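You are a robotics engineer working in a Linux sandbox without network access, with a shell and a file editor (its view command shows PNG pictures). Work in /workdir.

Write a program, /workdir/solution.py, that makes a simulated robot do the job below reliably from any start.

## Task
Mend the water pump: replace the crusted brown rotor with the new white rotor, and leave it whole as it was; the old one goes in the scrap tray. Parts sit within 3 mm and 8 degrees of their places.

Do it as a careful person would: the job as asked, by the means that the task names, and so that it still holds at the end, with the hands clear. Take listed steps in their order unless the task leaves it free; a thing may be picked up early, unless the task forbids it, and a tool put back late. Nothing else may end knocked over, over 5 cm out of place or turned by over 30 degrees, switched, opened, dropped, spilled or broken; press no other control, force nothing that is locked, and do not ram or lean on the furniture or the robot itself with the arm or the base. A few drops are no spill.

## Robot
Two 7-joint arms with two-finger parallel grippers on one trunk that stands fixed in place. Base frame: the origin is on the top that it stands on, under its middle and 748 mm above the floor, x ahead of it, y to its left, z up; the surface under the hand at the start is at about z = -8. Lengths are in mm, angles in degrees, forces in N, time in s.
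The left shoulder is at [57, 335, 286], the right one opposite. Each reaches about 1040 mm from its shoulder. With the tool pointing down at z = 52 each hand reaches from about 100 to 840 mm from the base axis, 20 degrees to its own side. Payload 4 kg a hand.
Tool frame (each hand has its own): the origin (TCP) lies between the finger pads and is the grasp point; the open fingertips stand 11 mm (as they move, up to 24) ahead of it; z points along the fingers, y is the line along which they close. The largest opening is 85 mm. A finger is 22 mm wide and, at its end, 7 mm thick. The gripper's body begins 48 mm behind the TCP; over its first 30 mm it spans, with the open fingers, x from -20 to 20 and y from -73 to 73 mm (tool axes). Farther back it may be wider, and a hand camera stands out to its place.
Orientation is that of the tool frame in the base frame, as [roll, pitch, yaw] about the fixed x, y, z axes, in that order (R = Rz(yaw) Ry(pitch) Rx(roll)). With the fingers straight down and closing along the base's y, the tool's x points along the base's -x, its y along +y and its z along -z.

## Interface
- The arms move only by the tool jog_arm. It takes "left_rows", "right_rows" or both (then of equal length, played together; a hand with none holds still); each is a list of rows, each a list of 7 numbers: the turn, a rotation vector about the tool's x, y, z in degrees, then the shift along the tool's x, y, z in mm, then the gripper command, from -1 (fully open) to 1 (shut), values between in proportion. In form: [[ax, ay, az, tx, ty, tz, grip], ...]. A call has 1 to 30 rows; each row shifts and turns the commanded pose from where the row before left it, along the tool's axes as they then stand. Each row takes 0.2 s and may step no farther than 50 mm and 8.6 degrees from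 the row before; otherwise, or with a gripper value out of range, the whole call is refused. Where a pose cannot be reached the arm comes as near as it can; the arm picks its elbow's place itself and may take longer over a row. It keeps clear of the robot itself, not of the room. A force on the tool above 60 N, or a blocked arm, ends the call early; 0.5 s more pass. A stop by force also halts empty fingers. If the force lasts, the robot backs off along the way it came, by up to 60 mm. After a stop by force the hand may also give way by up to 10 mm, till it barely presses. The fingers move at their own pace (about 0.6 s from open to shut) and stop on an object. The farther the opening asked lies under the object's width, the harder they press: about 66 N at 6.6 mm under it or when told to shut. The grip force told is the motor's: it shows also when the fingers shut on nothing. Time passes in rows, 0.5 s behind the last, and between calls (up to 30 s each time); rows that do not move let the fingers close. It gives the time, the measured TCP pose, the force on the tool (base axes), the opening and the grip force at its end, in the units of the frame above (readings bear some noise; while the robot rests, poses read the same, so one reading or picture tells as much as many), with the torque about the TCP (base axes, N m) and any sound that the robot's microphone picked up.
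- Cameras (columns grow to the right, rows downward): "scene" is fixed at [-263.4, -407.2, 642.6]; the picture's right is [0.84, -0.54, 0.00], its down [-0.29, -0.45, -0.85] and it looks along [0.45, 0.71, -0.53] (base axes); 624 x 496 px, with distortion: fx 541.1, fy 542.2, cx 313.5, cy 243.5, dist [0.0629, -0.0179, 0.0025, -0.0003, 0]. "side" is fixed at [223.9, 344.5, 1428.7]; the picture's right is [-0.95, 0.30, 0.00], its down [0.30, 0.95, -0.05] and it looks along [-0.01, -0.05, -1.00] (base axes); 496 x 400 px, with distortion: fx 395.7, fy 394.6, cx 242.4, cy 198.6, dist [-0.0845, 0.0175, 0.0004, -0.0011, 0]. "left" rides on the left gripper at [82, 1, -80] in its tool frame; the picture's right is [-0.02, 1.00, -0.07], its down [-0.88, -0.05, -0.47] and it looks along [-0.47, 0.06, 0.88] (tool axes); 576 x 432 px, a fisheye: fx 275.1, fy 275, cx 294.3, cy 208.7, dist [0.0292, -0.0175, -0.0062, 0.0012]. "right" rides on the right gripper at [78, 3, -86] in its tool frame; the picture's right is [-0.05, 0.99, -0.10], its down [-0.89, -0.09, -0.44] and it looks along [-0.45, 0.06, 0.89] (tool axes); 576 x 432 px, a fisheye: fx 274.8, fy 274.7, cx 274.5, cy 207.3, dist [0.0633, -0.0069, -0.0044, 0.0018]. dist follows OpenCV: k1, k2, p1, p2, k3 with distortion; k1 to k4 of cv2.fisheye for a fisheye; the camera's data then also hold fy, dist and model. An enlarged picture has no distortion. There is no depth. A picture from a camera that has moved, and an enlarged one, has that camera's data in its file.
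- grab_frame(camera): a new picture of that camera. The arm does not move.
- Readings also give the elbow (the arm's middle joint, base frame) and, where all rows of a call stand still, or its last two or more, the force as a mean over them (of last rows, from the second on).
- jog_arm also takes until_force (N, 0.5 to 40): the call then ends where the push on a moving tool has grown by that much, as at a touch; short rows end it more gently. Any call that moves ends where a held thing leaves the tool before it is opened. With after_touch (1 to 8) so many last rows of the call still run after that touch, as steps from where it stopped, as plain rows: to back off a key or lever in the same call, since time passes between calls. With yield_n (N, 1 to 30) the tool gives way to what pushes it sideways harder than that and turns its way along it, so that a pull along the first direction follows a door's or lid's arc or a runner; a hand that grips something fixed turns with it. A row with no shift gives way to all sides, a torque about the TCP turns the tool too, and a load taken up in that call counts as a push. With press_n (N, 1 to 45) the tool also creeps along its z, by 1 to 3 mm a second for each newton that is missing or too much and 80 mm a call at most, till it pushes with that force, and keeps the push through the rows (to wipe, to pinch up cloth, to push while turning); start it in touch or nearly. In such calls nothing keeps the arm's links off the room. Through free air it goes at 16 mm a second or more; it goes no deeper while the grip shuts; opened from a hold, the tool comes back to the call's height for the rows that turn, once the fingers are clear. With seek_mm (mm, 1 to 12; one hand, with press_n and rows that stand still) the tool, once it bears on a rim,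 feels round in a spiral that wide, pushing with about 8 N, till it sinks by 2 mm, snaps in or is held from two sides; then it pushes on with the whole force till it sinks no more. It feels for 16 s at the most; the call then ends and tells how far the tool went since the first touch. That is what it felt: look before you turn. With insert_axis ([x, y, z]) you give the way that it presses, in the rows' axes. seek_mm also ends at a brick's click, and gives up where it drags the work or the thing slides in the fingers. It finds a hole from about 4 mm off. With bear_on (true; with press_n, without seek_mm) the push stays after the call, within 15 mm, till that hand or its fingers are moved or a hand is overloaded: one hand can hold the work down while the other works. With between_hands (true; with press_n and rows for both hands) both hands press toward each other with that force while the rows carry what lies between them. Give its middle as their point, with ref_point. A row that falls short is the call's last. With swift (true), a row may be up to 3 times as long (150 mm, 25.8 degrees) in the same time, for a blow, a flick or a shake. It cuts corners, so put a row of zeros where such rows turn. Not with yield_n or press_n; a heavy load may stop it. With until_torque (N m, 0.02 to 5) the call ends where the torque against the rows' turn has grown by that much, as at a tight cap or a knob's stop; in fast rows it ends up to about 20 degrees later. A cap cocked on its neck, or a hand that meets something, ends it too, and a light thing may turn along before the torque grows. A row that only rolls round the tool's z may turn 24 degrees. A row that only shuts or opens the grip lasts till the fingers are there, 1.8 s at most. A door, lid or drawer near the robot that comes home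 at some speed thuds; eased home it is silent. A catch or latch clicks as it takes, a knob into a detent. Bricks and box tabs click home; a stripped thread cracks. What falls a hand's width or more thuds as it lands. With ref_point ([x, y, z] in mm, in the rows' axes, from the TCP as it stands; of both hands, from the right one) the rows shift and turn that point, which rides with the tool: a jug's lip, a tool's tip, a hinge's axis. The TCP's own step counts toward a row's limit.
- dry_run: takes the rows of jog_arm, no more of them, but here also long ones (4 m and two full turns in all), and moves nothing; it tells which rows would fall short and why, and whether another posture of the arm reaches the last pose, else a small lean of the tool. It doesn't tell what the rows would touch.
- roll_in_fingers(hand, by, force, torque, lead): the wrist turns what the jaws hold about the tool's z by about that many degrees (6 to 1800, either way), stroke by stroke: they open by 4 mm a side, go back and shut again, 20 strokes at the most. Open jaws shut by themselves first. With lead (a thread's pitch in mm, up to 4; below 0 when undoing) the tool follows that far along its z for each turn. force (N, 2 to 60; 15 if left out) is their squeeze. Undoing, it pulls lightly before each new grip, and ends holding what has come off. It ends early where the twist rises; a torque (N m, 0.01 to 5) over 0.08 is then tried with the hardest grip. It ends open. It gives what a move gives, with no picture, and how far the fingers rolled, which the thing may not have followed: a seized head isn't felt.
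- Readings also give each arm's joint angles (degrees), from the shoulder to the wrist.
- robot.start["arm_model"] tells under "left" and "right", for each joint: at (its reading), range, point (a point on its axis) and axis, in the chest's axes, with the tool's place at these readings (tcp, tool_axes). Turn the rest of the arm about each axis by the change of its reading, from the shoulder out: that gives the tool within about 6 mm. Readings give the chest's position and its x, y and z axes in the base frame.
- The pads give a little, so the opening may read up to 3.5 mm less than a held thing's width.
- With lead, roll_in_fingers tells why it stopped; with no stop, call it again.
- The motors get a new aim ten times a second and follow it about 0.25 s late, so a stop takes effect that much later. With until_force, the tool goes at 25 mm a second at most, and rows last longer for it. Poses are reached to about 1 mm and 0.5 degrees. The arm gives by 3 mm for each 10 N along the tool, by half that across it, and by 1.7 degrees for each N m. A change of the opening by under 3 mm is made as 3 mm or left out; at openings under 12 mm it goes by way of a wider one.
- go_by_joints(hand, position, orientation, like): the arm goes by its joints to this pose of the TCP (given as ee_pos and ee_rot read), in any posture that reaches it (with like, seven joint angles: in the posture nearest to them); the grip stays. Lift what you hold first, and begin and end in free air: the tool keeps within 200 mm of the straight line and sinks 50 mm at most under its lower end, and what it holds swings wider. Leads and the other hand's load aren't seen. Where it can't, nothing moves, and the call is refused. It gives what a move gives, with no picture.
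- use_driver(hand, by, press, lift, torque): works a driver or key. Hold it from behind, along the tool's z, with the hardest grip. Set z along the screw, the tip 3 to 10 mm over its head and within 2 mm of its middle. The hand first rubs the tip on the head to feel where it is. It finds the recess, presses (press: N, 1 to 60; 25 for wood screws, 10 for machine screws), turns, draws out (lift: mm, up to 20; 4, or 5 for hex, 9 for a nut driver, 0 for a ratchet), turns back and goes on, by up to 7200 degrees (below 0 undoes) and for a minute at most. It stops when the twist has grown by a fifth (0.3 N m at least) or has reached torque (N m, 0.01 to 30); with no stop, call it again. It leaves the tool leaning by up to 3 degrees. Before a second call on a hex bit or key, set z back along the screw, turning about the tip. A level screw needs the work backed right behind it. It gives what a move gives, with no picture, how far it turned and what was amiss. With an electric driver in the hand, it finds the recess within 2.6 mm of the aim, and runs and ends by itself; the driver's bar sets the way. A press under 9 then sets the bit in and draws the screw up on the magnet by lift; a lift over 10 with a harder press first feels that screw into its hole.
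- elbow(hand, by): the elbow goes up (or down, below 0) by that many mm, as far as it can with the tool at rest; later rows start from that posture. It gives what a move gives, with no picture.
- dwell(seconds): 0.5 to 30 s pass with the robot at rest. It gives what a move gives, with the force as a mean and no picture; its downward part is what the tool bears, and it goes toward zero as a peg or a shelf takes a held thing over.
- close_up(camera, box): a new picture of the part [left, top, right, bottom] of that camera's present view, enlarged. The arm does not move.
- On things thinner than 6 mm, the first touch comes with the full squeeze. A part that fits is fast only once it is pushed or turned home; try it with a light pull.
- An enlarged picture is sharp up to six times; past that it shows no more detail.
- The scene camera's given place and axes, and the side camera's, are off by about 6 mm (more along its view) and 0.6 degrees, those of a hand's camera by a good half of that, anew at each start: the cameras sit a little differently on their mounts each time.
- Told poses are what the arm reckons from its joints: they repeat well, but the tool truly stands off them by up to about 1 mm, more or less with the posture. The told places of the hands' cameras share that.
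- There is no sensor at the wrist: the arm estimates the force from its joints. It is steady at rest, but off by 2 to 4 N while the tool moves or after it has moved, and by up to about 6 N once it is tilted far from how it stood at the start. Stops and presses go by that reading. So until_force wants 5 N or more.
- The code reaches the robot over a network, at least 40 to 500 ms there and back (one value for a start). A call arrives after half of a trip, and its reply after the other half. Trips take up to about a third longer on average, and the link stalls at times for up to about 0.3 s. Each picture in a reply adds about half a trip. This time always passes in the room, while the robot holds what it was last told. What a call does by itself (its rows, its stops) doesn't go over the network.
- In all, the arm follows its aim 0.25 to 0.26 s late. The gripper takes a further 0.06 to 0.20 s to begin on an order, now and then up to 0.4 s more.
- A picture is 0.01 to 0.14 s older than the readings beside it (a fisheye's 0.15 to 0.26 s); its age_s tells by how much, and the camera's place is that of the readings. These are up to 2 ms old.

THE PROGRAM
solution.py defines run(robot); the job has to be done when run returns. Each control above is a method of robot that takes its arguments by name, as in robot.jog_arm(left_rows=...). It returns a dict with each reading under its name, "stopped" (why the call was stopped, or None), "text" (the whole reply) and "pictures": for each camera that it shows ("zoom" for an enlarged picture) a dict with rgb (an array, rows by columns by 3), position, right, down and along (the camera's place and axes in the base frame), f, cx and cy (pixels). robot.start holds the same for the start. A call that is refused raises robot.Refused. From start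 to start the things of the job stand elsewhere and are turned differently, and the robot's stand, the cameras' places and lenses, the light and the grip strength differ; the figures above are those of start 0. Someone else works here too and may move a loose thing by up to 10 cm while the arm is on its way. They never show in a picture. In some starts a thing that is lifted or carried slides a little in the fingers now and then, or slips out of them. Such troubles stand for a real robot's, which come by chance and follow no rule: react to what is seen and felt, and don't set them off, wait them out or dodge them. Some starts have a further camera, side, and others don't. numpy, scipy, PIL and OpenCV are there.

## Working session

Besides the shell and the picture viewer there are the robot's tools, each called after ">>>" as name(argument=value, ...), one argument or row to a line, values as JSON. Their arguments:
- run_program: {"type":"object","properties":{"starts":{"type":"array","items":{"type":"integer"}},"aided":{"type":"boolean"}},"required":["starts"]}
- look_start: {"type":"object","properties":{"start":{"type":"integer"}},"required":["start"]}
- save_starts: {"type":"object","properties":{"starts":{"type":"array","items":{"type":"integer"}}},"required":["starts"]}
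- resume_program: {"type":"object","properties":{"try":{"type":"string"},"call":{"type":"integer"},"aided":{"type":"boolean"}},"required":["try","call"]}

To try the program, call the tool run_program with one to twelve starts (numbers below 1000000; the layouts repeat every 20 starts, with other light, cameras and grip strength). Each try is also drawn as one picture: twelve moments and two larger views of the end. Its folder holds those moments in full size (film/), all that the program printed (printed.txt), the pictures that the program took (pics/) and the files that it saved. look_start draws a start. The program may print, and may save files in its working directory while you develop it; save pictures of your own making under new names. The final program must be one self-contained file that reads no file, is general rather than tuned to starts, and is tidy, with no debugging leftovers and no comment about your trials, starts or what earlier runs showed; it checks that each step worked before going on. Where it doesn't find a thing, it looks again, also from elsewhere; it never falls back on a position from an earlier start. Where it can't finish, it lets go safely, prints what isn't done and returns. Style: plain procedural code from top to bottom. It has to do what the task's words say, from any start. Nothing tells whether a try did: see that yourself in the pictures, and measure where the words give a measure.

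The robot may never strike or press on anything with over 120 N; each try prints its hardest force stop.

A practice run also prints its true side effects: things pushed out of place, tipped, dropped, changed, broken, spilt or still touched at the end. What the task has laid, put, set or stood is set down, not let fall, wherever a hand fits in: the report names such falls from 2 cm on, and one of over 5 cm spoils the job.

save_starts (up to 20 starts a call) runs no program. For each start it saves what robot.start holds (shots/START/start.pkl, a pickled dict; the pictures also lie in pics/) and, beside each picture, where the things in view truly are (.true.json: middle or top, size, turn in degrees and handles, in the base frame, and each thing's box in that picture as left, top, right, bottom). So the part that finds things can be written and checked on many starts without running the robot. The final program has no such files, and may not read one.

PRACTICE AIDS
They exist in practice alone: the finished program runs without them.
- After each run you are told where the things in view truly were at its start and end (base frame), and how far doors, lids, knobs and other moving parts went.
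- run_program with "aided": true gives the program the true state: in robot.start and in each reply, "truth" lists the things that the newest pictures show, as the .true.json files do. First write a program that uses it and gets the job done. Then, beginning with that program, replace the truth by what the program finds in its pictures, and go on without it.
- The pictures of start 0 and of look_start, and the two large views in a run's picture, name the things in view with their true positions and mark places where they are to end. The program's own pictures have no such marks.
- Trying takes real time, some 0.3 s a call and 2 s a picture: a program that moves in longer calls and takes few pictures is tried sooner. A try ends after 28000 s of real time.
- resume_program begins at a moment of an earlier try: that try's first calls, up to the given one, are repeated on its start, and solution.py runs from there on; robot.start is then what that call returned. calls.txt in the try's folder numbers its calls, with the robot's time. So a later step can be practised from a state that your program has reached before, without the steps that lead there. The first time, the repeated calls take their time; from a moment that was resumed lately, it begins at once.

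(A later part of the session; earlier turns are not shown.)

```bash
cd /workdir && cat src/h_find.py src/y_begin.py; cat dev/dbg.py
```

```text
# ---------------------------------------------------------------- finding things

def view_poses(job, hand, place, height, yaw):
    """Tool poses from which the hand's camera sees a place, the handiest first."""
    offsets = [np.zeros(2)] + [out * turned(z=way)[:2, 0] for out in (60, 130, 220) for way in range(0, 360, 45)]
    choices = itertools.product(offsets, range(-180, 180, 30))
    for offset, turn in sorted(choices, key=lambda choice: np.linalg.norm(choice[0]) + 0.9 * abs(choice[1])):
        pose = pointing_down(place + [*offset, height], yaw + turn)
        camera = hand_camera(job, hand, pose)
        ray = (place - camera["position"]) @ pose[:3, :3]
        if (in_reach(job, hand, [pose], 25) and ray[0] > -0.52 * ray[2] and in_frame(camera, project(camera, place), 60)
                and beyond_table(job, pose) < 45 and clearance(job, [pose], hand_balls(85)) > 12):
            yield pose


def look_at(job, hand, place, height, yaw=None):
    """Take a hand to where its camera sees a place; tells whether it could."""
    if yaw is None:
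        yaw = arm_bearing(job, hand, place)
    poses = view_poses(job, hand, np.array(place, float), height, yaw)
    return any(travel(job, hand, pose) for pose in itertools.islice(poses, 5))


def roam(job, near):
    """Take a camera over a place, then round it and over the rest of the table; yields the hand that is there."""
    around = [near + 110 * turned(z=way)[:2, 0] for way in (180, 90, -90, 0)]
    farther = sorted(LOOKOUTS, key=lambda place: np.linalg.norm(near - place))
    for place in [near, *around, *farther]:
        hands = [hand for hand in (job.main, other(job.main)) if hand not in job.held]
        hands.sort(key=lambda hand: np.linalg.norm(job.shoulder[hand][:2] - place) > 720)
        for hand in hands:
            if look_at(job, hand, [*place, job.table], 310):
                yield hand
                break


def spun(name, pose):
    """The pose at the turns about the part's axis that look different."""
    spins = (0, 10, -10, 20, -20, 30) if "vanes" in PARTS[name] else (0,)
    return [pose @ make_pose(0, turned(z=spin)) for spin in spins]


def sight(job, hand, name, pose, span, rise=0.0, tips=()):
    """Fit a part near a pose to a new picture; it may be off in height by rise, and perhaps tipped about
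    the fingers' closing line by one of the tips. Gives (match, pose)."""
    part = visible(job, name)
    picture = close_picture(job, hand, middle_of(part, pose), np.hypot(part["radius"], part["height"] / 2) + span + 3)
    starts = [shifted(start, z=z) for start in spun(name, pose) for z in {0, -rise, rise}]
    fit = best_fit(part, starts, picture, span, (rise, 0))
    log_fit(job, "sight", name, picture, fit, pose) #DBG
    if tips and fit[0] < 0.9:
        x, y, z = tool_pose(job, hand)[:3, :3].T
        starts = [nudged(part, fit[1] if fit[0] > FOUND else pose, np.r_[0, 0, 0, tip * y]) for tip in tips]
        tipped = best_fit(part, starts, picture, span, (5, 5), np.array([x, z]))
        log_fit(job, "tipped", name, picture, tipped, pose) #DBG
        if tipped[0] > fit[0] + 0.06 and max(apart(tipped[1], fit[1])) > 1.3:
            return tipped
    return fit


def visible(job, name):
    """The part without the edges that the pump hides while the part is in it."""
    part = PARTS[name]
    if name in job.fitted and "vanes" in part:
        return dict(part, tubes=part["tubes"][1:], rims=part["rims"][2:])
    return part


def calibrate(job, hand, name, pose):
    """Find how the hand's camera sits on its bracket, from several views of a part at a known height."""
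    part, views = PARTS[name], []
    place, way = middle_of(part, pose), arm_bearing(job, hand, pose[:, 3])
    turn = np.copysign(100, wrap(yaw_and_swing(job.aim[hand])[0] - way))
    for height, aside, yaw in ((90, 0, way + turn), (170, 70, way), (90, 0, way - turn), (90, 0, way)):
        if look_at(job, hand, place + aside * turned(z=way + 180)[:, 0], height, yaw):
            score, seen = sight(job, hand, name, pose, 10, 3)
            if score > FOUND:
                views.append((hand_camera(job, hand, tool_pose(job, hand)), middle_of(part, seen)))
    if len(views) < 2:
        raise Mishap(f"the {name} isn't where it seemed to be")

    def misses(x):
        errors = [x[:6] / [3, 3, 4, 0.4, 0.4, 0.4]]
        for camera, seen in views:
            true = remounted(camera, x[:6])
            errors.append(((place + [*x[6:], 0] - true["position"]) @ camera_axes(true)
                           - (seen - camera["position"]) @ camera_axes(camera)) / 0.4)
        return np.concatenate(errors)

    x = least_squares(misses, np.zeros(8), loss="soft_l1").x
    log("calibrated", hand, x, misses(x)[6:] * 0.4) #DBG
    job.mount[hand] = x[:6]
    return shifted(pose, *x[6:])


def touch_top(job, hand, pose):
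    """The height of the strainer's top, by a light touch with shut fingers."""
    top = pointing_down(apply(pose, [0, 0, PARTS["strainer"]["height"] + fingertip(12)]), yaw_and_swing(job.aim[hand])[0])
    set_opening(job, hand, 12)
    touched = travel(job, hand, shifted(top, z=18)) and move(job, hand, shifted(top, z=-14), 1.2, until_force=6)
    height = tool_pose(job, hand)[2, 3] - fingertip(12)
    move(job, hand, shifted(job.aim[hand], z=40))
    set_opening(job, hand, 85)
    if not touched:
        raise Mishap("the pump isn't where it seemed to be")
    return height


def find_pump(job):
    """Find the pump by its green strainer, and with it the table's height."""
    seat = PARTS["strainer"]["seat"]
    fixed = [picture for camera, picture in job.robot.start["pictures"].items() if camera not in HANDS]
    for hand in itertools.chain([job.main], roam(job, np.array(LOOKOUTS[0]))):
        picture = wide_picture(job, hand)
        job.pump, job.tray = None, tray_in(job, picture) or job.tray
        for place in green_places(job, fixed + [picture])[:2]:
            score, pose = sight(job, hand, "strainer", make_pose([*place, job.table + seat]), 24)
            if score > FOUND:
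                job.pump = make_pose(pose[:3, 3], turned(z=pump_yaw(job, picture, pose[:2, 3])))
                break
        chart(job, picture)
        if job.pump is not None:
            break
    else:
        raise Mishap("the pump is nowhere to be seen")
    job.main = min(HANDS, key=lambda hand: abs(np.linalg.norm((job.shoulder[hand] - pose[:3, 3])[:2]) - 500))
    for height in (260, 130):
        if not look_at(job, job.main, pose[:3, 3], height):
            raise Mishap("the pump is out of reach")
        score, pose = sight(job, job.main, "strainer", pose, 15, 5)
        if score < FOUND:
            raise Mishap("the pump isn't where it seemed to be")
    job.table = touch_top(job, job.main, pose) - seat - PARTS["strainer"]["height"]
    place = calibrate(job, job.main, "strainer", make_pose([*pose[:2, 3], job.table + seat]))[:2, 3]
    look_at(job, job.main, [*place, job.table], 310)
    picture = wide_picture(job, job.main)
    job.pump = make_pose([*place, job.table], turned(z=pump_yaw(job, picture, place)))
    chart(job, picture)
    log("pump", job.pump, "table", job.table) #DBG


def find_tray(job):
    near = job.pump[:2, 3] if job.tray is None else np.array(job.tray[:2])
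    for hand in roam(job, near):
        picture = wide_picture(job, hand)
        tray = tray_in(job, picture)
        job.tray = tray or job.tray
        chart(job, picture)
        if tray:
            log("tray", tray) #DBG
            return
    raise Mishap("the scrap tray is nowhere to be seen")


def resting(name, place, turn):
    """The pose of a part that rests, so turned, with its middle over a place."""
    part = PARTS[name]
    low = min(z * turn[2, 2] - radius * np.hypot(*turn[:2, 2]) for radius, z in [(0, 0), *part["rims"]])
    return make_pose(place - np.r_[turn[:2, 2] * part["height"] / 2, low], turn)


def identify(job, picture, name, place):
    """Fit a part, standing or lying near a place, to a picture. Gives (match, pose)."""
    part = PARTS[name]
    fits = [best_fit(part, spun(name, resting(name, place, np.eye(3))), picture, 21, (1, 0))]
    for tilt in part["rests"] if fits[0][0] < SURE else ():
        poses = [resting(name, place, turned(z=way) @ turned(y=tilt)) for way in range(0, 360, 5 if tilt < 180 else 360)]
        play = (1, 3 * (tilt < 180))
        fits.append(best_fit(part, spun(name, best_fit(part, poses, picture, 21, play)[1]), picture, 2, play))
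    log("scores", [fit[0] * 100 for fit in fits]) #DBG
    log_fit(job, "identify", name, picture, max(fits, key=first), make_pose(place)) #DBG
    return max(fits, key=first)


def likely_places(job, picture, name, near):
    """Where in a wide picture a loose part may be, the likeliest first."""
    part, depth = PARTS[name], depth_in(chart(job, picture))
    spots = sorted(peaks(depth, 9, 45), key=lambda spot: abs(on_map(depth, spot) - part["radius"] - 3)
                   + 0.03 * np.linalg.norm(spot - near) + 0.2 * on_map(job.beyond, spot) - 6 * on_map(job.seen, spot))
    log_map(job, picture, spots) #DBG
    eye = np.array(picture["position"])
    return [np.r_[spot + (eye[:2] - spot) * part["radius"] / (eye[2] - job.table), job.table] for spot in spots[:3]]


def find_part(job, name):
    """Search the table for a loose part. The cover and the ring may turn out to have parted."""
    near = job.last_seen.get(name, job.pump[:2, 3])
    pieces = ["cover", "filter ring"] * ("halves" in PARTS[name])
    for hand in roam(job, near):
        wide = wide_picture(job, hand)
        for place in likely_places(job, wide, name, near):
            picture = close_picture(job, hand, place + [0, 0, 20], 55)
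            score, pose, found = max(((*identify(job, picture, piece, place), piece) for piece in [name, *pieces]), key=first)
            if score > FOUND:
                job.loose[found], job.last_seen[found] = pose, pose[:2, 3]
                chart(job, wide)
                if found == name:
                    return
                job.to_fit[-2:-1] = pieces
                job.last_seen.update({piece: near for piece in pieces if piece != found})
                raise Mishap("the ring has come off the cover")
    raise Mishap(f"the {name} is nowhere to be seen")


def find_strays(job):
    for name in ["old rotor", *job.to_fit]:
        if name not in [*job.fitted, *job.loose, *map(first, job.held.values())]:
            find_part(job, name)


def begin(robot):
    """All that the program keeps in mind while it works."""
    nowhere = np.zeros(MAP.shape[:2], bool)
    job = SimpleNamespace(robot=robot, readings=dict(robot.start), aim={}, opening={}, lens={}, mount={}, shoulder={},
                          roll_sign={}, drawn_in=set(), held={}, loose={}, last_seen={}, heard=[], to_fit=["new rotor", "cover with the ring", "strainer"], pump=None,
                          tray=None, fitted=["strainer", "cover with the ring", "old rotor"], table=-8.0, charted=nowhere.copy(),
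                          seen=nowhere.copy(), clutter=nowhere.copy())
    chest = make_pose(robot.start["chest position"], np.array(robot.start["chest axes"]).T)
    for hand in HANDS:
        arm = robot.start["arm_model"][hand]
        job.aim[hand], job.opening[hand], job.mount[hand] = tool_pose(job, hand), 85, np.zeros(6)
        job.shoulder[hand] = apply(chest, [*arm["point"][0][:2], arm["point"][1][2]])
        job.roll_sign[hand] = -np.sign(np.dot(arm["axis"][6], arm["tool_axes"][2]))
    job.main = min(HANDS, key=lambda hand: abs(job.aim[hand][1, 3]))
    for hand in (other(job.main), job.main):
        job.lens[hand] = wide_picture(job, hand)
        chart(job, job.lens[hand])
    return job


def run(robot):
    job = begin(robot)
    try:
        draw_in(job, job.main)
        attempt(job, find_pump)
        attempt(job, find_tray)
        for name in ("strainer", "cover with the ring"):
            attempt(job, take_off, name)
        attempt(job, scrap, "old rotor")
        while job.to_fit:
            attempt(job, close_pump)
        attempt(job, scrap, "old rotor")
    except Mishap as why:
        print("Not done:", why)
    log_end(job) #DBG


# ================= development logging
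import sys, pickle, time as _time, os
_D = SimpleNamespace(n=0, k=0, f=None, mishaps=[], t=0, truth={}, heard=[])
def _fmt(a):
    if isinstance(a, np.ndarray) and a.shape == (4, 4):
        down = a[2, 2] < -0.3
        return "<%.1f %.1f %.1f y%.0f t%.1f>" % (*a[:3, 3], bearing(a[:, 0]), tilt_of(a))
    if isinstance(a, (np.ndarray, tuple, list)):
        try: return "[" + " ".join("%.1f" % v for v in np.ravel(a)) + "]"
        except Exception: return str(a)
    if isinstance(a, float): return "%.2f" % a
    return str(a)
def log(*a):
    if _D.f is None: _D.f = open("log.txt", "w")
    _D.f.write("%d " % _D.n + " ".join(_fmt(x) for x in a) + "\n"); _D.f.flush()
def log_call(job, control, arguments, r):
    _D.n += 1; _D.t = r.get("time", _D.t)
    for t in r.get("truth", []) if r.get("pictures") else []: _D.truth[t["name"]] = (_D.n, t)
    if control in ("grab_frame", "close_up"): return
    if control == "dry_run":
        if "fall short" in r["text"]: log("  .dry", r["text"][:260].replace("\n", " "))
        return
    h = arguments.get("hand") or ("left" if "left_rows" in arguments else "right")
    heard = [l for l in r["text"].split("\n") if l.startswith("heard")]
    if heard: _D.heard.append("%d:%s" % (_D.n, heard[0][7:30]))
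    why = (r.get("stopped") or "")
    log("  .", control[:3], h[0], "t%.0f" % _D.t, len(arguments.get(h + "_rows", [])), tool_pose(job, h), "F", r[h + "_ft_force"], "g%.1f" % gap(job, h),
        "q3=%.0f q7=%.0f" % tuple(r[h + "_joint angles"][2::4]), "UF" if "as was asked" in why else why[:200], *heard)
_TN = {"new rotor": "new white rotor", "old rotor": "crusted brown rotor", "cover with the ring": "chamber cover", "cover": "chamber cover"}
def log_fit(job, tag, name, picture, fit, guess):
    _D.k += 1
    n, t = _D.truth.get(_TN.get(name, name), (0, None))
    log("fit%d" % _D.k, tag, name, float(fit[0]), fit[1], "d", fit[1][:3, 3] - guess[:3, 3], *(["TRUE", t["centre"], t["yaw"], t["tilt"]] if t and n == _D.n else []))
    if picture is not None:
        p = {k: v for k, v in picture.items() if k not in ("slope", "maps")}
        pickle.dump((_D.n, tag, name, name in job.fitted, p, fit, guess, job.table), open("f%03d.pkl" % _D.k, "wb"))
def log_map(job, picture, spots):
    tint, shown = top_view(job, picture); im = np.clip(np.exp(tint) * 170, 0, 255).astype(np.uint8) * shown[..., None]
    im[job.seen, 1] = np.maximum(70, np.minimum(255, im[job.seen, 1] * 1.25)); im[job.clutter, 0] = 255; im[job.beyond > 0, 2] = 200
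    for i, s in enumerate(spots): cv2.putText(im, str(i), tuple(int(v) for v in ((s - MAP_CORNER) / CELL)[::-1]), 0, 0.5, (0, 0, 255), 1)
    cv2.imwrite("map%03d.png" % _D.n, im[::-1, ::-1, ::-1]); log("spots", *spots[:6])
def log_mishap():
    e = sys.exc_info()[1]; log("MISHAP", e); _D.mishaps.append("%d:%s" % (_D.n, str(e)[:50]))
def log_end(job):
    print("calls", _D.n, "t", _D.t, "heard", *_D.heard, "| mishaps", *_D.mishaps[:8])
```

```bash
cd /workdir && cat src/i_task.py
```

```text
# ---------------------------------------------------------------- taking and putting parts

def whereabouts(job, name):
    return shifted(job.pump, z=PARTS[name]["seat"]) if name in job.fitted else job.loose[name]


def awkwardness(job, hand, name, tool):
    """A cost for gripping or leaving a part at a tool pose: little room, a long turn of the wrist, a lean."""
    balls = np.vstack([hand_balls(PARTS[name]["width"] + spare) for spare in (0, SPARE)])
    skip = ("pump", *job.fitted) if name in job.fitted else (name,)
    if over_table(job, tool, balls) < 2.5 or not in_reach(job, hand, [tool, shifted(tool, z=HOVER + 15)], 4):
        return np.inf
    room = clearance(job, [shifted(tool, z=z) for z in np.linspace(0, HOVER, 4)], balls, skip)
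    yaw, swing = yaw_and_swing(tool)
    turn = abs(wrap(yaw - arm_bearing(job, hand, job.pump[:, 3])))
    return 12 * max(0, 12 - room) + turn / 2 + np.linalg.norm(swing) if room > 0.5 else np.inf


def handiest(choices, costs):
    return [choices[i] for i in np.argsort(costs)[:6] if costs[i] < np.inf]


def grips(job, hand, name, pose, manner):
    """Tool poses in which the hand can grip a part, the handiest first. The manner is "straight" from above,
    "righting" (leaning so that the part can be turned up by a quarter) or "anyhow"."""
    part, tilt, heading = PARTS[name], tilt_of(pose), bearing(pose[:, 2])
    if manner != "anyhow" and (manner == "straight") != (tilt < 6):
        return []
    turn_up = (tilt if tilt < 110 else tilt - 90) * (manner == "righting")
    leans = (0,) if manner == "straight" else turn_up / 2 + np.array([0, 6, -6, 12, -12, 24, -24])
    if 6 < tilt < 174:
        ways = [way for lean in leans for way in ((heading, -lean), (heading + 180, lean))]
    elif manner == "straight" and "vanes" in part:
        ways = [(bearing(pose[:, 0]) + turn, 0) for turn in range(0, 360, 60)]
    else:
        ways = itertools.product(arm_bearing(job, hand, job.pump[:, 3]) + np.arange(0, 360, 20),
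                                 {side * lean for lean in leans for side in (1, -1)})
    middle = apply(pose, [0, 0, part["hold" if manner == "straight" else "waist"]])
    tools, costs = [], []
    for yaw, lean in ways:
        tools.append(pointing_down(middle, yaw, lean) @ make_pose([0, 0, part["bite"] - fingertip(part["width"])]))
        standing = shifted(np.linalg.inv(pose) @ tools[-1], z=job.table)
        stands = turn_up != tilt or over_table(job, standing, hand_balls(part["width"])) > 3
        costs.append(awkwardness(job, hand, name, tools[-1]) + 2 * abs(abs(lean) - turn_up / 2) if stands else np.inf)
    return handiest(tools, costs)


def look_again(job, hand, name, pose, span):
    """A part's exact pose, close to where it was."""
    score, found = sight(job, hand, name, pose, span, tips=(0, 5, -5) * (name in job.loose))
    if score < FOUND:
        job.loose.pop(name, None)
        raise Mishap(f"the {name} isn't where it was")
    if name in job.loose:
        job.loose[name] = found
    return found


def grasp(job, hand, name, manner):
    """Close a hand on a part; tells whether the hand could get at it."""
    part, pose = PARTS[name], whereabouts(job, name)
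    if not job.mount[hand].any() and grips(job, hand, name, pose, manner):
        pose = calibrate(job, hand, name, job.loose.pop(name))
        job.loose[name] = pose
    for _ in range(3):
        tool = next((tool for tool in grips(job, hand, name, pose, manner)
                     if travel(job, hand, shifted(tool, z=HOVER), [tool])), None)
        if tool is None:
            return False
        set_opening(job, hand, part["width"] + SPARE)
        grip, before, pose = np.linalg.inv(pose) @ tool, pose, look_again(job, hand, name, pose, 12)
        if np.all(np.array(apart(before, pose)) < [4, 10]):
            break
    settle(job, hand, shifted(pose @ grip, z=HOVER), 1)
    if move(job, hand, pose @ grip, 5, until_force=9):
        raise Mishap(f"the fingers met something on their way to the {name}")
    jog(job, hand, [job.aim[hand]])
    pose = look_again(job, hand, name, pose, 4)
    settle(job, hand, pose @ grip)
    set_opening(job, hand, part["width"] - 12)
    if abs(gap(job, hand) - part["width"]) > 4:
        set_opening(job, hand, part["width"] + SPARE)
        raise Mishap(f"the fingers missed the {name}")
    if name in job.fitted:
        job.pump[:2, 3] = (job.pump[:2, 3] + pose[:2, 3]) / 2
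        job.fitted.remove(name)
    job.loose.pop(name, None)
    job.held[hand] = name, np.linalg.inv(tool_pose(job, hand)) @ pose
    move(job, hand, shifted(job.aim[hand], z=16), 2.5)
    move(job, hand, shifted(job.aim[hand], z=part["guide"]), 8)
    return True


def check_load(job, hand):
    """See how the held part sits in the fingers now."""
    name, load = job.held[hand]
    if gap(job, hand) < PARTS[name]["width"] - 9:
        lose(job, hand)
    score, pose = sight(job, hand, name, tool_pose(job, hand) @ load, 10, tips=range(-28, 29, 4))
    if score > FOUND:
        job.held[hand] = name, np.linalg.inv(tool_pose(job, hand)) @ pose


def held_straight(job, hand):
    """Whether the held part is upright in the fingers, with their tips high enough to put it into the pump."""
    name, load = job.held[hand]
    part = PARTS[name]
    corners = apply(np.linalg.inv(load), [[x, 0, fingertip(part["width"])] for x in (-11, 11)])
    return tilt_of(load) > 165 and corners[:, 2].min() > part["hold"] - part["bite"] - 2.5


def placing(job, hand, place, yaw, tip=0):
    """The tool pose, at a yaw, that rests the held part on a place, upright or tipped over."""
    name, load = job.held[hand]
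    turn = turned(z=yaw) @ turned(y=tip) @ turned(z=-bearing(load[1]) - 90)
    return resting(name, place, turn) @ np.linalg.inv(load)


def let_go(job, hand):
    name, load = job.held.pop(hand)
    job.last_seen[name] = (tool_pose(job, hand) @ load)[:2, 3]
    set_opening(job, hand, PARTS[name]["width"] + SPARE)
    move(job, hand, shifted(job.aim[hand], z=HOVER), 15)


def put_down(job, hand, place, lying=False):
    """Leave the held part on a place; tells whether the hand could get there."""
    name, load = job.held[hand]
    tips = PARTS[name]["rests"][0] * np.array([1, -1] if lying else [0])
    ways = list(itertools.product(arm_bearing(job, hand, job.pump[:, 3]) + np.arange(0, 360, 20), tips))
    tools = [placing(job, hand, place, *way) for way in ways]
    costs = [awkwardness(job, hand, name, tool) for tool in tools]
    if lying:
        costs = [cost if cost < np.inf and grips(job, hand, name, tool @ load, "righting") else np.inf
                 for cost, tool in zip(costs, tools)]
    for way, tool in handiest(list(zip(ways, tools)), costs):
        if travel(job, hand, shifted(tool, z=LOW + 5), [tool]):
            break
    else:
        return False
    check_load(job, hand)
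    tool = placing(job, hand, place, *way)
    move(job, hand, shifted(tool, z=LOW))
    touched = move(job, hand, shifted(tool, z=7), 5, until_force=9) or feel_down(job, hand, shifted(tool, z=-6))
    if not touched or tool_pose(job, hand)[2, 3] > tool[2, 3] + 4:
        raise Mishap(f"the {name} found no footing")
    job.loose[name] = tool @ job.held[hand][1]
    let_go(job, hand)
    return True


def free_spots(job, hands):
    """Places with plenty of bare table round them that the hands can reach, the best first."""
    room = depth_in(job.seen & ~job.clutter & (job.beyond == 0))
    for block in blocks(job):
        room = np.minimum(room, beside(block, MAP) - 0.1 * min(block[6], 400))
    worth = room.clip(0, 75) - 0.1 * np.linalg.norm(MAP - job.pump[:2, 3], axis=2)
    for hand in hands:
        worth -= 0.5 * (abs(np.linalg.norm(MAP - job.shoulder[hand][:2], axis=2) - 470) - 120).clip(0)
    return itertools.islice(peaks(np.where(room > 36, worth, -999), -999, 40), 8)


def park(job, hand, hands):
    """Stand the held part on a free spot where the hands can take it."""
    if not any(put_down(job, hand, np.r_[spot, job.table], lying)
               for lying in (False, True) for spot in free_spots(job, hands)):
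        raise Mishap(f"there is no room for the {job.held[hand][0]}")


def fetch(job, hand, name):
    """Get a part upright into a hand, gripped straight from above; till that can be done, either hand moves it."""
    for _ in range(6):
        if hand in job.held and held_straight(job, hand):
            return
        for holder in list(job.held):
            park(job, holder, {hand, holder})
        helpers = (hand,) if name in job.fitted else (hand, other(hand))
        if not any(grasp(job, helper, name, manner) for manner in ("straight", "righting", "anyhow") for helper in helpers):
            break
    raise Mishap(f"no hand can get at the {name}")


# ---------------------------------------------------------------- the steps of the job

def take_off(job, name):
    """Pull a part off the pump and stand it on the table."""
    if name in job.fitted and not grasp(job, job.main, name, "straight"):
        raise Mishap(f"the {name} is out of reach")
    for hand in list(job.held):
        park(job, hand, [hand])


def scrap(job, name):
    """Stand a part in the middle of the tray, till it is seen there."""
    for _ in range(4):
        for hand in list(job.held):
            park(job, hand, [hand])
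        find_tray(job)
        if name in job.loose and beside((*job.tray, 0, 0), middle_of(PARTS[name], job.loose[name])) < -10:
            return
        place = np.array([*job.tray[:2], job.table + TRAY_FLOOR])
        tool = pointing_down(place + [0, 0, 57], arm_bearing(job, job.main, place))
        hand = job.main if in_reach(job, job.main, [tool], 10) else other(job.main)
        if name in job.fitted:
            fetch(job, job.main, name)
        fetch(job, hand, name)
        if not put_down(job, hand, place):
            raise Mishap("the scrap tray is out of reach")
        look_again(job, hand, name, job.loose[name], 6)
    raise Mishap(f"the {name} doesn't stay in the scrap tray")


def insert(job, name):
    """Lower a part into its seat in the pump, turned as it was, and let it go."""
    hand, part = job.main, PARTS[name]
    fetch(job, hand, name)
    seat, way = shifted(job.pump, z=part["seat"]), arm_bearing(job, hand, job.pump[:, 3])
    turn = wrap(yaw_and_swing(seat @ np.linalg.inv(job.held[hand][1]))[0] - way)
    for yaw in (way + ((turn + 30) % 60 - 30 if "vanes" in part else turn), way):
        tool = placing(job, hand, seat[:3, 3], yaw)
        if travel(job, hand, shifted(tool, z=part["guide"] + 16), [tool]):
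            break
    else:
        raise Mishap("the pump is out of reach")
    check_load(job, hand)
    if not held_straight(job, hand):
        raise Mishap(f"the {name} has slid in the fingers")
    tool = placing(job, hand, seat[:3, 3], yaw)
    settle(job, hand, shifted(tool, z=part["guide"] + 4))
    feel_down(job, hand, shifted(tool, z=-3), 8)
    log("high", tool_pose(job, hand)[:3, 3] - tool[:3, 3]) #DBG
    if tool_pose(job, hand)[2, 3] > tool[2, 3] + 3:
        raise Mishap(f"the {name} doesn't go in")
    let_go(job, hand)
    job.fitted.insert(0, name)


def push_home(job, name):
    """Press on a part in the pump with the fingertips, and feel that its top is as low as it should be."""
    hand, part = job.main, PARTS[name]
    opening, top = (13, part["vanes"][3]) if "vanes" in part else (24, 21 if name == "cover" else part["height"])
    tool = pointing_down(apply(job.pump, [0, 0, part["seat"] + top + fingertip(opening)]), yaw_and_swing(job.aim[hand])[0])
    set_opening(job, hand, opening)
    if not travel(job, hand, shifted(tool, z=part["height"] - top + 10), [tool]):
        raise Mishap("the pump is out of reach")
    if not feel_down(job, hand, shifted(tool, z=-5)):
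        job.fitted.remove(name)
        raise Mishap(f"the {name} isn't in the pump")
    log("top", tool_pose(job, hand)[:3, 3] - tool[:3, 3]) #DBG
    if tool_pose(job, hand)[2, 3] < tool[2, 3] + 3.5:
        jog(job, hand, [job.aim[hand]] * 10, press_n=44)
    proud = tool_pose(job, hand)[2, 3] - tool[2, 3]
    log("pressed", tool_pose(job, hand)[:3, 3] - tool[:3, 3]) #DBG
    move(job, hand, shifted(tool, z=HOVER), 8)
    if proud > (1.5 if job.heard[-1:] == ["snap"] or "snaps" not in part else 0.4):
        raise Mishap(f"the {name} doesn't go home")


def close_pump(job):
    """Put the next part into the pump."""
    name = job.to_fit[0]
    if name not in job.fitted:
        job.heard.clear()
        insert(job, name)
    push_home(job, name)
    job.to_fit.remove(name)


def lift_hands(job):
    for hand in HANDS:
        if job.aim[hand][2, 3] < 165:
            move(job, hand, shifted(job.aim[hand], z=min(HOVER, 175 - job.aim[hand][2, 3])), 10)


def attempt(job, step, *arguments):
    """Do a step; if it goes wrong, find what has strayed and do it again from there."""
    for tries in itertools.count():
        try:
            log("STEP", step.__name__, *arguments) #DBG
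            if tries:
                lift_hands(job)
            if step is not find_pump:
                find_strays(job)
            return step(job, *arguments)
        except Mishap:
            log_mishap() #DBG
            if tries == 7 or "nowhere" in str(sys.exc_info()[1]):
                raise
```

```bash
cd /workdir && grep -v '^\S*   \. ' runs/015_start0/log.txt | cut -c1-200 | tail -70; ls runs/015_start0 | head -80
```

```text
57 scores [20.5 39.3]
57 fit17 identify new rotor 0.39 <294.8 187.9 2.0 y155 t82.9> d [-21.9 -36.7 10.1] TRUE [86.0 566.0 16.0] 37.00 0
58 scores [13.2 25.3]
58 fit18 identify new rotor 0.25 <322.8 170.6 1.5 y145 t82.1> d [-28.6 -27.0 9.6] TRUE [86.0 566.0 16.0] 37.00 0
59 scores [14.3 25.1]
59 fit19 identify new rotor 0.25 <339.7 163.7 1.2 y-7 t81.1> d [-40.5 6.6 9.3] TRUE [86.0 566.0 16.0] 37.00 0
62 spots [318.0 226.0] [356.0 198.0] [440.0 -20.0] [480.0 276.0] [548.0 -72.0] [506.0 172.0]
63 scores [30.0 38.1]
63 fit20 identify new rotor 0.38 <346.8 222.0 1.5 y-96 t81.8> d [27.5 -4.9 9.6] TRUE [86.0 566.0 16.0] 37.00 0
64 scores [15.8 32.8]
64 fit21 identify new rotor 0.33 <387.5 232.6 2.7 y147 t85.0> d [31.6 32.7 10.9] TRUE [86.0 566.0 16.0] 37.00 0
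65 scores [17.1 16.0]
65 fit22 identify new rotor 0.17 <425.5 -5.0 -8.2 y-23 t0.0> d [-11.4 5.2 -0.1] TRUE [86.0 566.0 16.0] 37.00 0
68 spots [320.0 226.0] [356.0 198.0] [464.0 356.0] [490.0 216.0] [566.0 106.0] [486.0 282.0]
69 scores [27.4 37.2]
69 fit23 identify new rotor 0.37 <314.1 244.9 3.7 y-174 t86.5> d [-2.1 15.1 11.8] TRUE [86.0 566.0 16.0] 37.00 0
70 scores [22.3 34.0]
70 fit24 identify new rotor 0.34 <312.7 175.1 4.9 y134 t89.8> d [-38.2 -27.6 13.1] TRUE [86.0 566.0 16.0] 37.00 0
71 scores [27.1 37.4]
71 fit25 identify new rotor 0.37 <467.0 394.3 3.0 y-82 t85.3> d [12.0 39.2 11.2] TRUE [86.0 566.0 16.0] 37.00 0
74 spots [368.0 184.0] [390.0 142.0] [400.0 98.0] [412.0 42.0] [512.0 184.0] [490.0 292.0]
75 scores [11.6 25.0]
75 fit26 identify new rotor 0.25 <336.5 204.6 -0.3 y-42 t77.5> d [-20.7 19.7 7.9] TRUE [86.0 566.0 16.0] 37.00 0
76 scores [9.8 20.4]
76 fit27 identify new rotor 0.20 <382.1 129.3 0.0 y91 t78.5> d [3.7 -15.1 8.1] TRUE [86.0 566.0 16.0] 37.00 0
77 scores [10.7 20.8]
77 fit28 identify new rotor 0.21 <374.2 123.8 1.6 y-15 t82.3> d [-13.9 21.9 9.8] TRUE [86.0 566.0 16.0] 37.00 0
80 spots [418.0 20.0] [464.0 -48.0] [550.0 -66.0] [502.0 -74.0] [636.0 -60.0]
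81 scores [13.9 23.8]
81 fit29 identify new rotor 0.24 <383.7 16.2 0.0 y45 t78.3> d [-29.1 -5.4 8.2] TRUE [86.0 566.0 16.0] 37.00 0
82 scores [21.4 30.7]
82 fit30 identify new rotor 0.31 <431.7 -82.9 2.4 y57 t83.6> d [-25.4 -39.0 10.5] TRUE [86.0 566.0 16.0] 37.00 0
83 scores [16.9 27.0]
83 fit31 identify new rotor 0.27 <524.0 -27.7 0.9 y-111 t80.6> d [-16.0 33.6 9.0] TRUE [86.0 566.0 16.0] 37.00 0
86 spots [318.0 226.0] [356.0 198.0] [398.0 110.0] [416.0 28.0] [444.0 -24.0] [638.0 -64.0]
87 scores [26.6 36.5]
87 fit32 identify new rotor 0.36 <303.8 181.6 2.4 y-25 t84.0> d [-18.5 -38.1 10.6] TRUE [86.0 566.0 16.0] 37.00 0
88 scores [17.7 34.4]
88 fit33 identify new rotor 0.34 <328.8 155.9 3.1 y-30 t85.8> d [-30.2 -36.8 11.2] TRUE [86.0 566.0 16.0] 37.00 0
89 scores [14.1 27.0]
89 fit34 identify new rotor 0.27 <441.8 122.2 -0.8 y-97 t76.4> d [42.3 14.3 7.4] TRUE [86.0 566.0 16.0] 37.00 0
92 spots [366.0 156.0] [336.0 192.0] [314.0 232.0] [390.0 116.0] [82.0 564.0] [458.0 390.0]
93 scores [23.4 28.5]
93 fit35 identify new rotor 0.28 <335.0 158.0 -0.1 y10 t78.1> d [-24.7 -14.4 8.1] TRUE [86.0 566.0 16.0] 37.00 0
94 scores [22.7 25.5]
94 fit36 identify new rotor 0.25 <339.9 207.4 0.4 y138 t79.2> d [9.1 0.3 8.6] TRUE [86.0 566.0 16.0] 37.00 0
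95 scores [28.3 47.3]
95 fit37 identify new rotor 0.47 <317.1 253.4 3.6 y-84 t87.4> d [7.5 7.7 11.8] TRUE [86.0 566.0 16.0] 37.00 0
98 spots [144.0 -502.0] [220.0 -488.0] [292.0 -478.0] [364.0 -468.0] [192.0 -570.0] [418.0 -530.0]
99 scores [25.6 41.1]
99 fit38 identify new rotor 0.41 <158.2 -500.2 5.0 y-92 t90.1> d [14.6 -12.7 13.1] TRUE [86.0 566.0 16.0] 37.00 0
100 scores [9.2 15.9]
100 fit39 identify new rotor 0.16 <177.0 -463.4 0.7 y-23 t79.9> d [-39.8 10.6 8.8] TRUE [86.0 566.0 16.0] 37.00 0
101 scores [10.4 16.7]
101 fit40 identify new rotor 0.17 <248.4 -454.2 1.0 y-29 t80.7> d [-37.8 10.2 9.1] TRUE [86.0 566.0 16.0] 37.00 0
104 spots [216.0 -552.0] [172.0 -624.0] [178.0 -578.0] [438.0 -548.0] [376.0 -558.0] [316.0 -572.0]
105 scores [30.4 29.9]
105 fit41 identify new rotor 0.30 <223.9 -549.7 -8.2 y-1 t0.0> d [4.6 -7.0 -0.0] TRUE [86.0 566.0 16.0] 37.00 0
106 scores [19.2 36.5]
106 fit42 identify new rotor 0.37 <138.8 -598.6 4.8 y-112 t90.1> d [-38.1 13.5 13.0] TRUE [86.0 566.0 16.0] 37.00 0
107 scores [20.2 30.6]
107 fit43 identify new rotor 0.31 <199.8 -583.1 3.7 y-145 t86.7> d [17.2 -15.3 11.9] TRUE [86.0 566.0 16.0] 37.00 0
110 spots [118.0 -406.0] [462.0 -456.0] [224.0 -484.0] [342.0 -482.0] [168.0 -626.0] [184.0 -506.0]
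111 scores [18.2 19.0]
111 fit44 identify new rotor 0.19 <103.1 -425.6 -0.3 y151 t77.5> d [-15.9 -13.5 7.9] TRUE [86.0 566.0 16.0] 37.00 0
112 scores [27.5 34.5]
112 fit45 identify new rotor 0.35 <442.7 -473.1 1.3 y83 t81.8> d [-8.0 -12.8 9.5] TRUE [86.0 566.0 16.0] 37.00 0
113 scores [16.4 24.0]
113 fit46 identify new rotor 0.24 <242.4 -509.6 -0.3 y171 t77.6> d [21.2 -22.3 7.9] TRUE [86.0 566.0 16.0] 37.00 0
113 MISHAP the new rotor is nowhere to be seen
calls.txt
f001.pkl
f002.pkl
f003.pkl
f004.pkl
f005.pkl
f006.pkl
f007.pkl
f008.pkl
f009.pkl
f010.pkl
f011.pkl
f012.pkl
f013.pkl
f014.pkl
f015.pkl
f016.pkl
f017.pkl
f018.pkl
f019.pkl
f020.pkl
f021.pkl
f022.pkl
f023.pkl
f024.pkl
f025.pkl
f026.pkl
f027.pkl
f028.pkl
f029.pkl
f030.pkl
f031.pkl
f032.pkl
f033.pkl
f034.pkl
f035.pkl
f036.pkl
f037.pkl
f038.pkl
f039.pkl
f040.pkl
f041.pkl
f042.pkl
f043.pkl
f044.pkl
f045.pkl
f046.pkl
film
film.png
log.txt
map038.png
map044.png
map050.png
map056.png
map062.png
map068.png
map074.png
map080.png
map086.png
map092.png
map098.png
map104.png
map110.png
pics
printed.txt
solution.py
```

```bash
cd /workdir && cat runs/015_start11/log.txt | cut -c1-200 | head -70; cat dev/show.py dev/ed.py mont.py; ls dev
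```

```text
3   . go_ l t3 0 <292.5 125.9 364.9 y-161 t180.0> F [-0.4 -0.5 -1.1] g85.1 q3=-2 q7=120 
3 STEP find_pump
4 fit1 sight strainer 0.00 <246.0 -274.0 66.0 y0 t0.0> d [0.0 0.0 0.0] TRUE [250.0 -278.0 96.0] -81.00 0
5 fit2 sight strainer 0.34 <372.6 -177.7 66.0 y0 t0.0> d [-19.4 -1.7 0.0] TRUE [250.0 -278.0 96.0] -81.00 0
7   . jog l t8 17 <230.0 0.3 302.1 y-63 t179.9> F [-1.9 0.8 -1.1] g85.1 q3=-10 q7=-2 
8 fit3 sight strainer 0.00 <246.0 -274.0 66.0 y0 t0.0> d [0.0 0.0 0.0] TRUE [250.0 -278.0 96.0] -81.00 0
9 fit4 sight strainer 0.21 <331.4 -67.8 66.0 y0 t0.0> d [-2.6 -13.8 0.0] TRUE [250.0 -278.0 96.0] -81.00 0
11   . jog l t11 7 <120.0 0.7 301.6 y-80 t179.9> F [-0.4 0.4 0.0] g85.1 q3=-19 q7=-2 
12 fit5 sight strainer 0.00 <246.0 -274.0 66.0 y0 t0.0> d [0.0 0.0 0.0] TRUE [250.0 -278.0 96.0] -81.00 0
13 fit6 sight strainer 0.23 <318.7 -44.2 66.0 y0 t0.0> d [-15.3 13.8 0.0] TRUE [250.0 -278.0 96.0] -81.00 0
15   . jog l t14 8 <230.5 109.8 302.5 y-53 t179.9> F [-0.3 0.1 -0.5] g85.1 q3=-5 q7=1 
16 fit7 sight strainer 0.00 <246.0 -274.0 66.0 y0 t0.0> d [0.0 0.0 0.0] TRUE [250.0 -278.0 96.0] -81.00 0
16 fit8 sight strainer 0.00 <334.0 -54.0 66.0 y0 t0.0> d [0.0 0.0 0.0] TRUE [250.0 -278.0 96.0] -81.00 0
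18   . jog l t17 10 <229.4 -110.2 302.4 y-69 t179.9> F [-0.7 0.7 -1.3] g85.1 q3=-9 q7=-3 
19 fit9 sight strainer 0.00 <246.0 -274.0 66.0 y0 t0.0> d [0.0 0.0 0.0] TRUE [250.0 -278.0 96.0] -81.00 0
20 fit10 sight strainer 0.17 <349.5 -76.3 66.0 y0 t0.0> d [15.5 -18.3 0.0] TRUE [250.0 -278.0 96.0] -81.00 0
22   . jog l t21 9 <340.3 60.0 302.6 y-50 t179.9> F [-1.5 -0.3 -2.4] g85.1 q3=-1 q7=6 
23 fit11 sight strainer 0.00 <246.0 -274.0 66.0 y0 t0.0> d [0.0 0.0 0.0] TRUE [250.0 -278.0 96.0] -81.00 0
24 fit12 sight strainer 0.24 <351.3 -30.5 66.0 y0 t0.0> d [17.3 23.5 0.0] TRUE [250.0 -278.0 96.0] -81.00 0
26   . jog l t23 7 <230.0 -0.4 302.2 y-63 t179.9> F [-1.3 1.0 -1.5] g85.1 q3=-10 q7=-2 
27 fit13 sight strainer 0.00 <246.0 -274.0 66.0 y0 t0.0> d [0.0 0.0 0.0] TRUE [250.0 -278.0 96.0] -81.00 0
28 fit14 sight strainer 0.20 <331.1 -67.7 66.0 y0 t0.0> d [-2.9 -13.7 0.0] TRUE [250.0 -278.0 96.0] -81.00 0
30   . jog l t26 8 <380.6 -0.7 302.5 y-46 t179.9> F [-0.6 0.7 -0.5] g85.1 q3=-0 q7=0 
32 fit15 sight strainer 0.53 <247.8 -290.9 66.0 y0 t0.0> d [-0.2 -12.9 0.0] TRUE [250.0 -278.0 96.0] -81.00 0
33 fit16 sight strainer 0.22 <356.4 -34.7 66.0 y0 t0.0> d [22.4 19.3 0.0] TRUE [250.0 -278.0 96.0] -81.00 0
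35   . jog l t31 13 <61.2 130.4 301.9 y-90 t179.9> F [-0.6 -0.8 -2.3] g85.1 q3=-20 q7=11 
36 fit17 sight strainer 0.00 <246.0 -274.0 66.0 y0 t0.0> d [0.0 0.0 0.0] TRUE [250.0 -278.0 96.0] -81.00 0
36 fit18 sight strainer 0.00 <334.0 -54.0 66.0 y0 t0.0> d [0.0 0.0 0.0] TRUE [250.0 -278.0 96.0] -81.00 0
38   . jog l t35 13 <60.2 -129.9 302.2 y-90 t179.9> F [-1.0 -0.3 -1.4] g85.1 q3=-23 q7=-8 
40 fit19 sight strainer 0.43 <261.1 -287.3 66.0 y0 t0.0> d [11.1 -11.3 0.0] TRUE [250.0 -278.0 96.0] -81.00 0
41 fit20 sight strainer 0.19 <320.7 -71.9 66.0 y0 t0.0> d [-11.3 -11.9 0.0] TRUE [250.0 -278.0 96.0] -81.00 0
43   . jog l t40 17 <230.5 299.8 301.9 y-10 t179.9> F [-1.9 0.0 -0.7] g85.1 q3=19 q7=-14 
44 fit21 sight strainer 0.00 <246.0 -274.0 66.0 y0 t0.0> d [0.0 0.0 0.0] TRUE [250.0 -278.0 96.0] -81.00 0
44 fit22 sight strainer 0.00 <334.0 -54.0 66.0 y0 t0.0> d [0.0 0.0 0.0] TRUE [250.0 -278.0 96.0] -81.00 0
46   . jog l t44 18 <137.7 -207.9 301.9 y-105 t179.9> F [-0.1 0.6 0.5] g85.1 q3=-16 q7=18 
48 fit23 sight strainer 0.45 <256.2 -283.5 66.0 y0 t0.0> d [6.2 -5.5 0.0] TRUE [250.0 -278.0 96.0] -81.00 0
49 fit24 sight strainer 0.21 <343.6 -68.5 66.0 y0 t0.0> d [9.6 -14.5 0.0] TRUE [250.0 -278.0 96.0] -81.00 0
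50   .dry left hand would fall short: row 2, 3 (row 2: the arm would meet the other arm; short by 21.0 mm and 0.0 degrees; another posture of the arm reaches the last pose)
52   . jog l t52 30 <130.4 560.2 302.2 y73 t179.7> F [-0.8 -0.9 0.2] g85.1 q3=51 q7=-21 
53   . jog l t53 1 <130.8 559.9 302.1 y73 t179.8> F [-0.9 -0.9 0.1] g85.1 q3=51 q7=-21 
55 fit25 sight strainer 0.10 <242.3 -249.2 66.0 y0 t0.0> d [-3.7 24.8 0.0] TRUE [250.0 -278.0 96.0] -81.00 0
56 fit26 sight strainer 0.13 <318.1 -34.5 66.0 y0 t0.0> d [-15.9 19.5 0.0] TRUE [250.0 -278.0 96.0] -81.00 0
57   . go_ r t57 0 <347.6 -444.1 365.1 y-142 t179.9> F [-1.0 -0.2 0.0] g85.1 q3=11 q7=-120 
59   . jog r t60 13 <189.9 -559.8 301.9 y-73 t179.8> F [-1.3 0.3 0.3] g85.1 q3=38 q7=-19 
61 fit27 sight strainer 0.37 <253.9 -263.1 66.0 y0 t0.0> d [7.9 10.9 0.0] TRUE [250.0 -278.0 96.0] -81.00 0
62 fit28 sight strainer 0.19 <320.7 -71.8 66.0 y0 t0.0> d [-13.3 -17.8 0.0] TRUE [250.0 -278.0 96.0] -81.00 0
62 MISHAP the pump is nowhere to be seen
from viz import *
def loadfit(run,k):
    n,tag,name,fitted,p,fit,guess,table=pickle.load(open(f'/workdir/runs/{run}/f{k:03d}.pkl','rb'))
    job=SimpleNamespace(fitted=[name] if fitted else [],table=table)
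    return SimpleNamespace(n=n,tag=tag,name=name,part=visible(job,name),p=with_edges(p),score=fit[0],pose=fit[1],guess=guess,job=job)
if __name__=='__main__':
    ims=[]
    for a in sys.argv[1:]:
        if '_' in a: run=a; continue
        f=loadfit(run,int(a)); ims.append(draw(f.part,f.pose,f.p,f'{run[9:]}:{a} {f.tag} {f.score:.2f}',1.25))
    sheet(ims,min(4,len(ims)),440)
def sub(f,a,b,n=1):
    f='/workdir/src/'+f; s=open(f).read(); assert a in s,(f,a); open(f,'w').write(s.replace(a,b,n))
def fn(f,name,new):
    "replace a whole top-level function"
    import re
    f='/workdir/src/'+f; s=open(f).read(); a=s.index('def '+name+'(');  m=re.search(r'\n\n\n|\Z',s[a:]); b=a+m.start()
    open(f,'w').write(s[:a]+new.strip('\n')+s[b:] if new else s[:a]+s[b+3:])
import sys
from PIL import Image, ImageDraw
import os
def mont(files,out,cols=3,size=(576,576),rot=0):
    rows=(len(files)+cols-1)//cols
    W=Image.new('RGB',(size[0]*cols,size[1]*rows))
    d=ImageDraw.Draw(W)
    for j,f in enumerate(files):
        im=Image.open(f).convert('RGB')
        if rot: im=im.rotate(rot)
        s=min(size[0]/im.width,size[1]/im.height)
        im=im.resize((int(im.width*s),int(im.height*s)),Image.LANCZOS)
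        W.paste(im,((j%cols)*size[0],(j//cols)*size[1]))
        d.text(((j%cols)*size[0]+3,(j//cols)*size[1]+3),'/'.join(f.split('/')[-3:]).replace('/pics',''),fill=(255,255,0))
    W.save(out)
if __name__=='__main__':
    cols=int(sys.argv[1]); w,h=map(int,sys.argv[2].split('x'))
    mont(sys.argv[3:],'/workdir/pics/m.png',cols,(w,h))
base.py
dbg.py
ed.py
names.py
show.py
t1.py
t2.py
t3.py
t4.py
t5.py
t6.py
t7.py
viz.py
```

```bash
cd /workdir && python mont.py 2 840x400 runs/015_start0/map038.png runs/015_start0/map062.png runs/015_start0/map092.png runs/015_start0/map098.png; ls runs/015_start11/pics | head -50; head -20 runs/015_start11/calls.txt | cut -c1-150
```

```text
000_left.json
000_left.png
000_right.json
000_right.png
000_scene.json
000_scene.png
000_side.json
000_side.png
001_right.json
001_right.png
002_left.json
002_left.png
004_left.json
004_left.png
005_zoom.json
005_zoom.png
009_left.json
009_left.png
010_zoom.json
010_zoom.png
013_left.json
013_left.png
014_zoom.json
014_zoom.png
018_left.json
018_left.png
021_left.json
021_left.png
022_zoom.json
022_zoom.png
026_left.json
026_left.png
027_zoom.json
027_zoom.png
030_left.json
030_left.png
031_zoom.json
031_zoom.png
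035_left.json
035_left.png
036_zoom.json
036_zoom.png
037_zoom.json
037_zoom.png
040_left.json
040_left.png
044_left.json
044_left.png
045_zoom.json
045_zoom.png
1 0.1 s grab_frame
2 0.3 s grab_frame
3 3.2 s go_by_joints
4 3.3 s grab_frame
5 3.7 s close_up
6 4.2 s dry_run
7 8.1 s jog_arm
8 8.2 s grab_frame
9 8.6 s close_up
10 9.0 s dry_run
11 11.0 s jog_arm
12 11.0 s grab_frame
13 11.4 s close_up
14 11.9 s dry_run
15 14.0 s jog_arm
16 14.1 s grab_frame
17 14.6 s dry_run
18 17.3 s jog_arm
19 17.4 s grab_frame
20 17.8 s close_up
```

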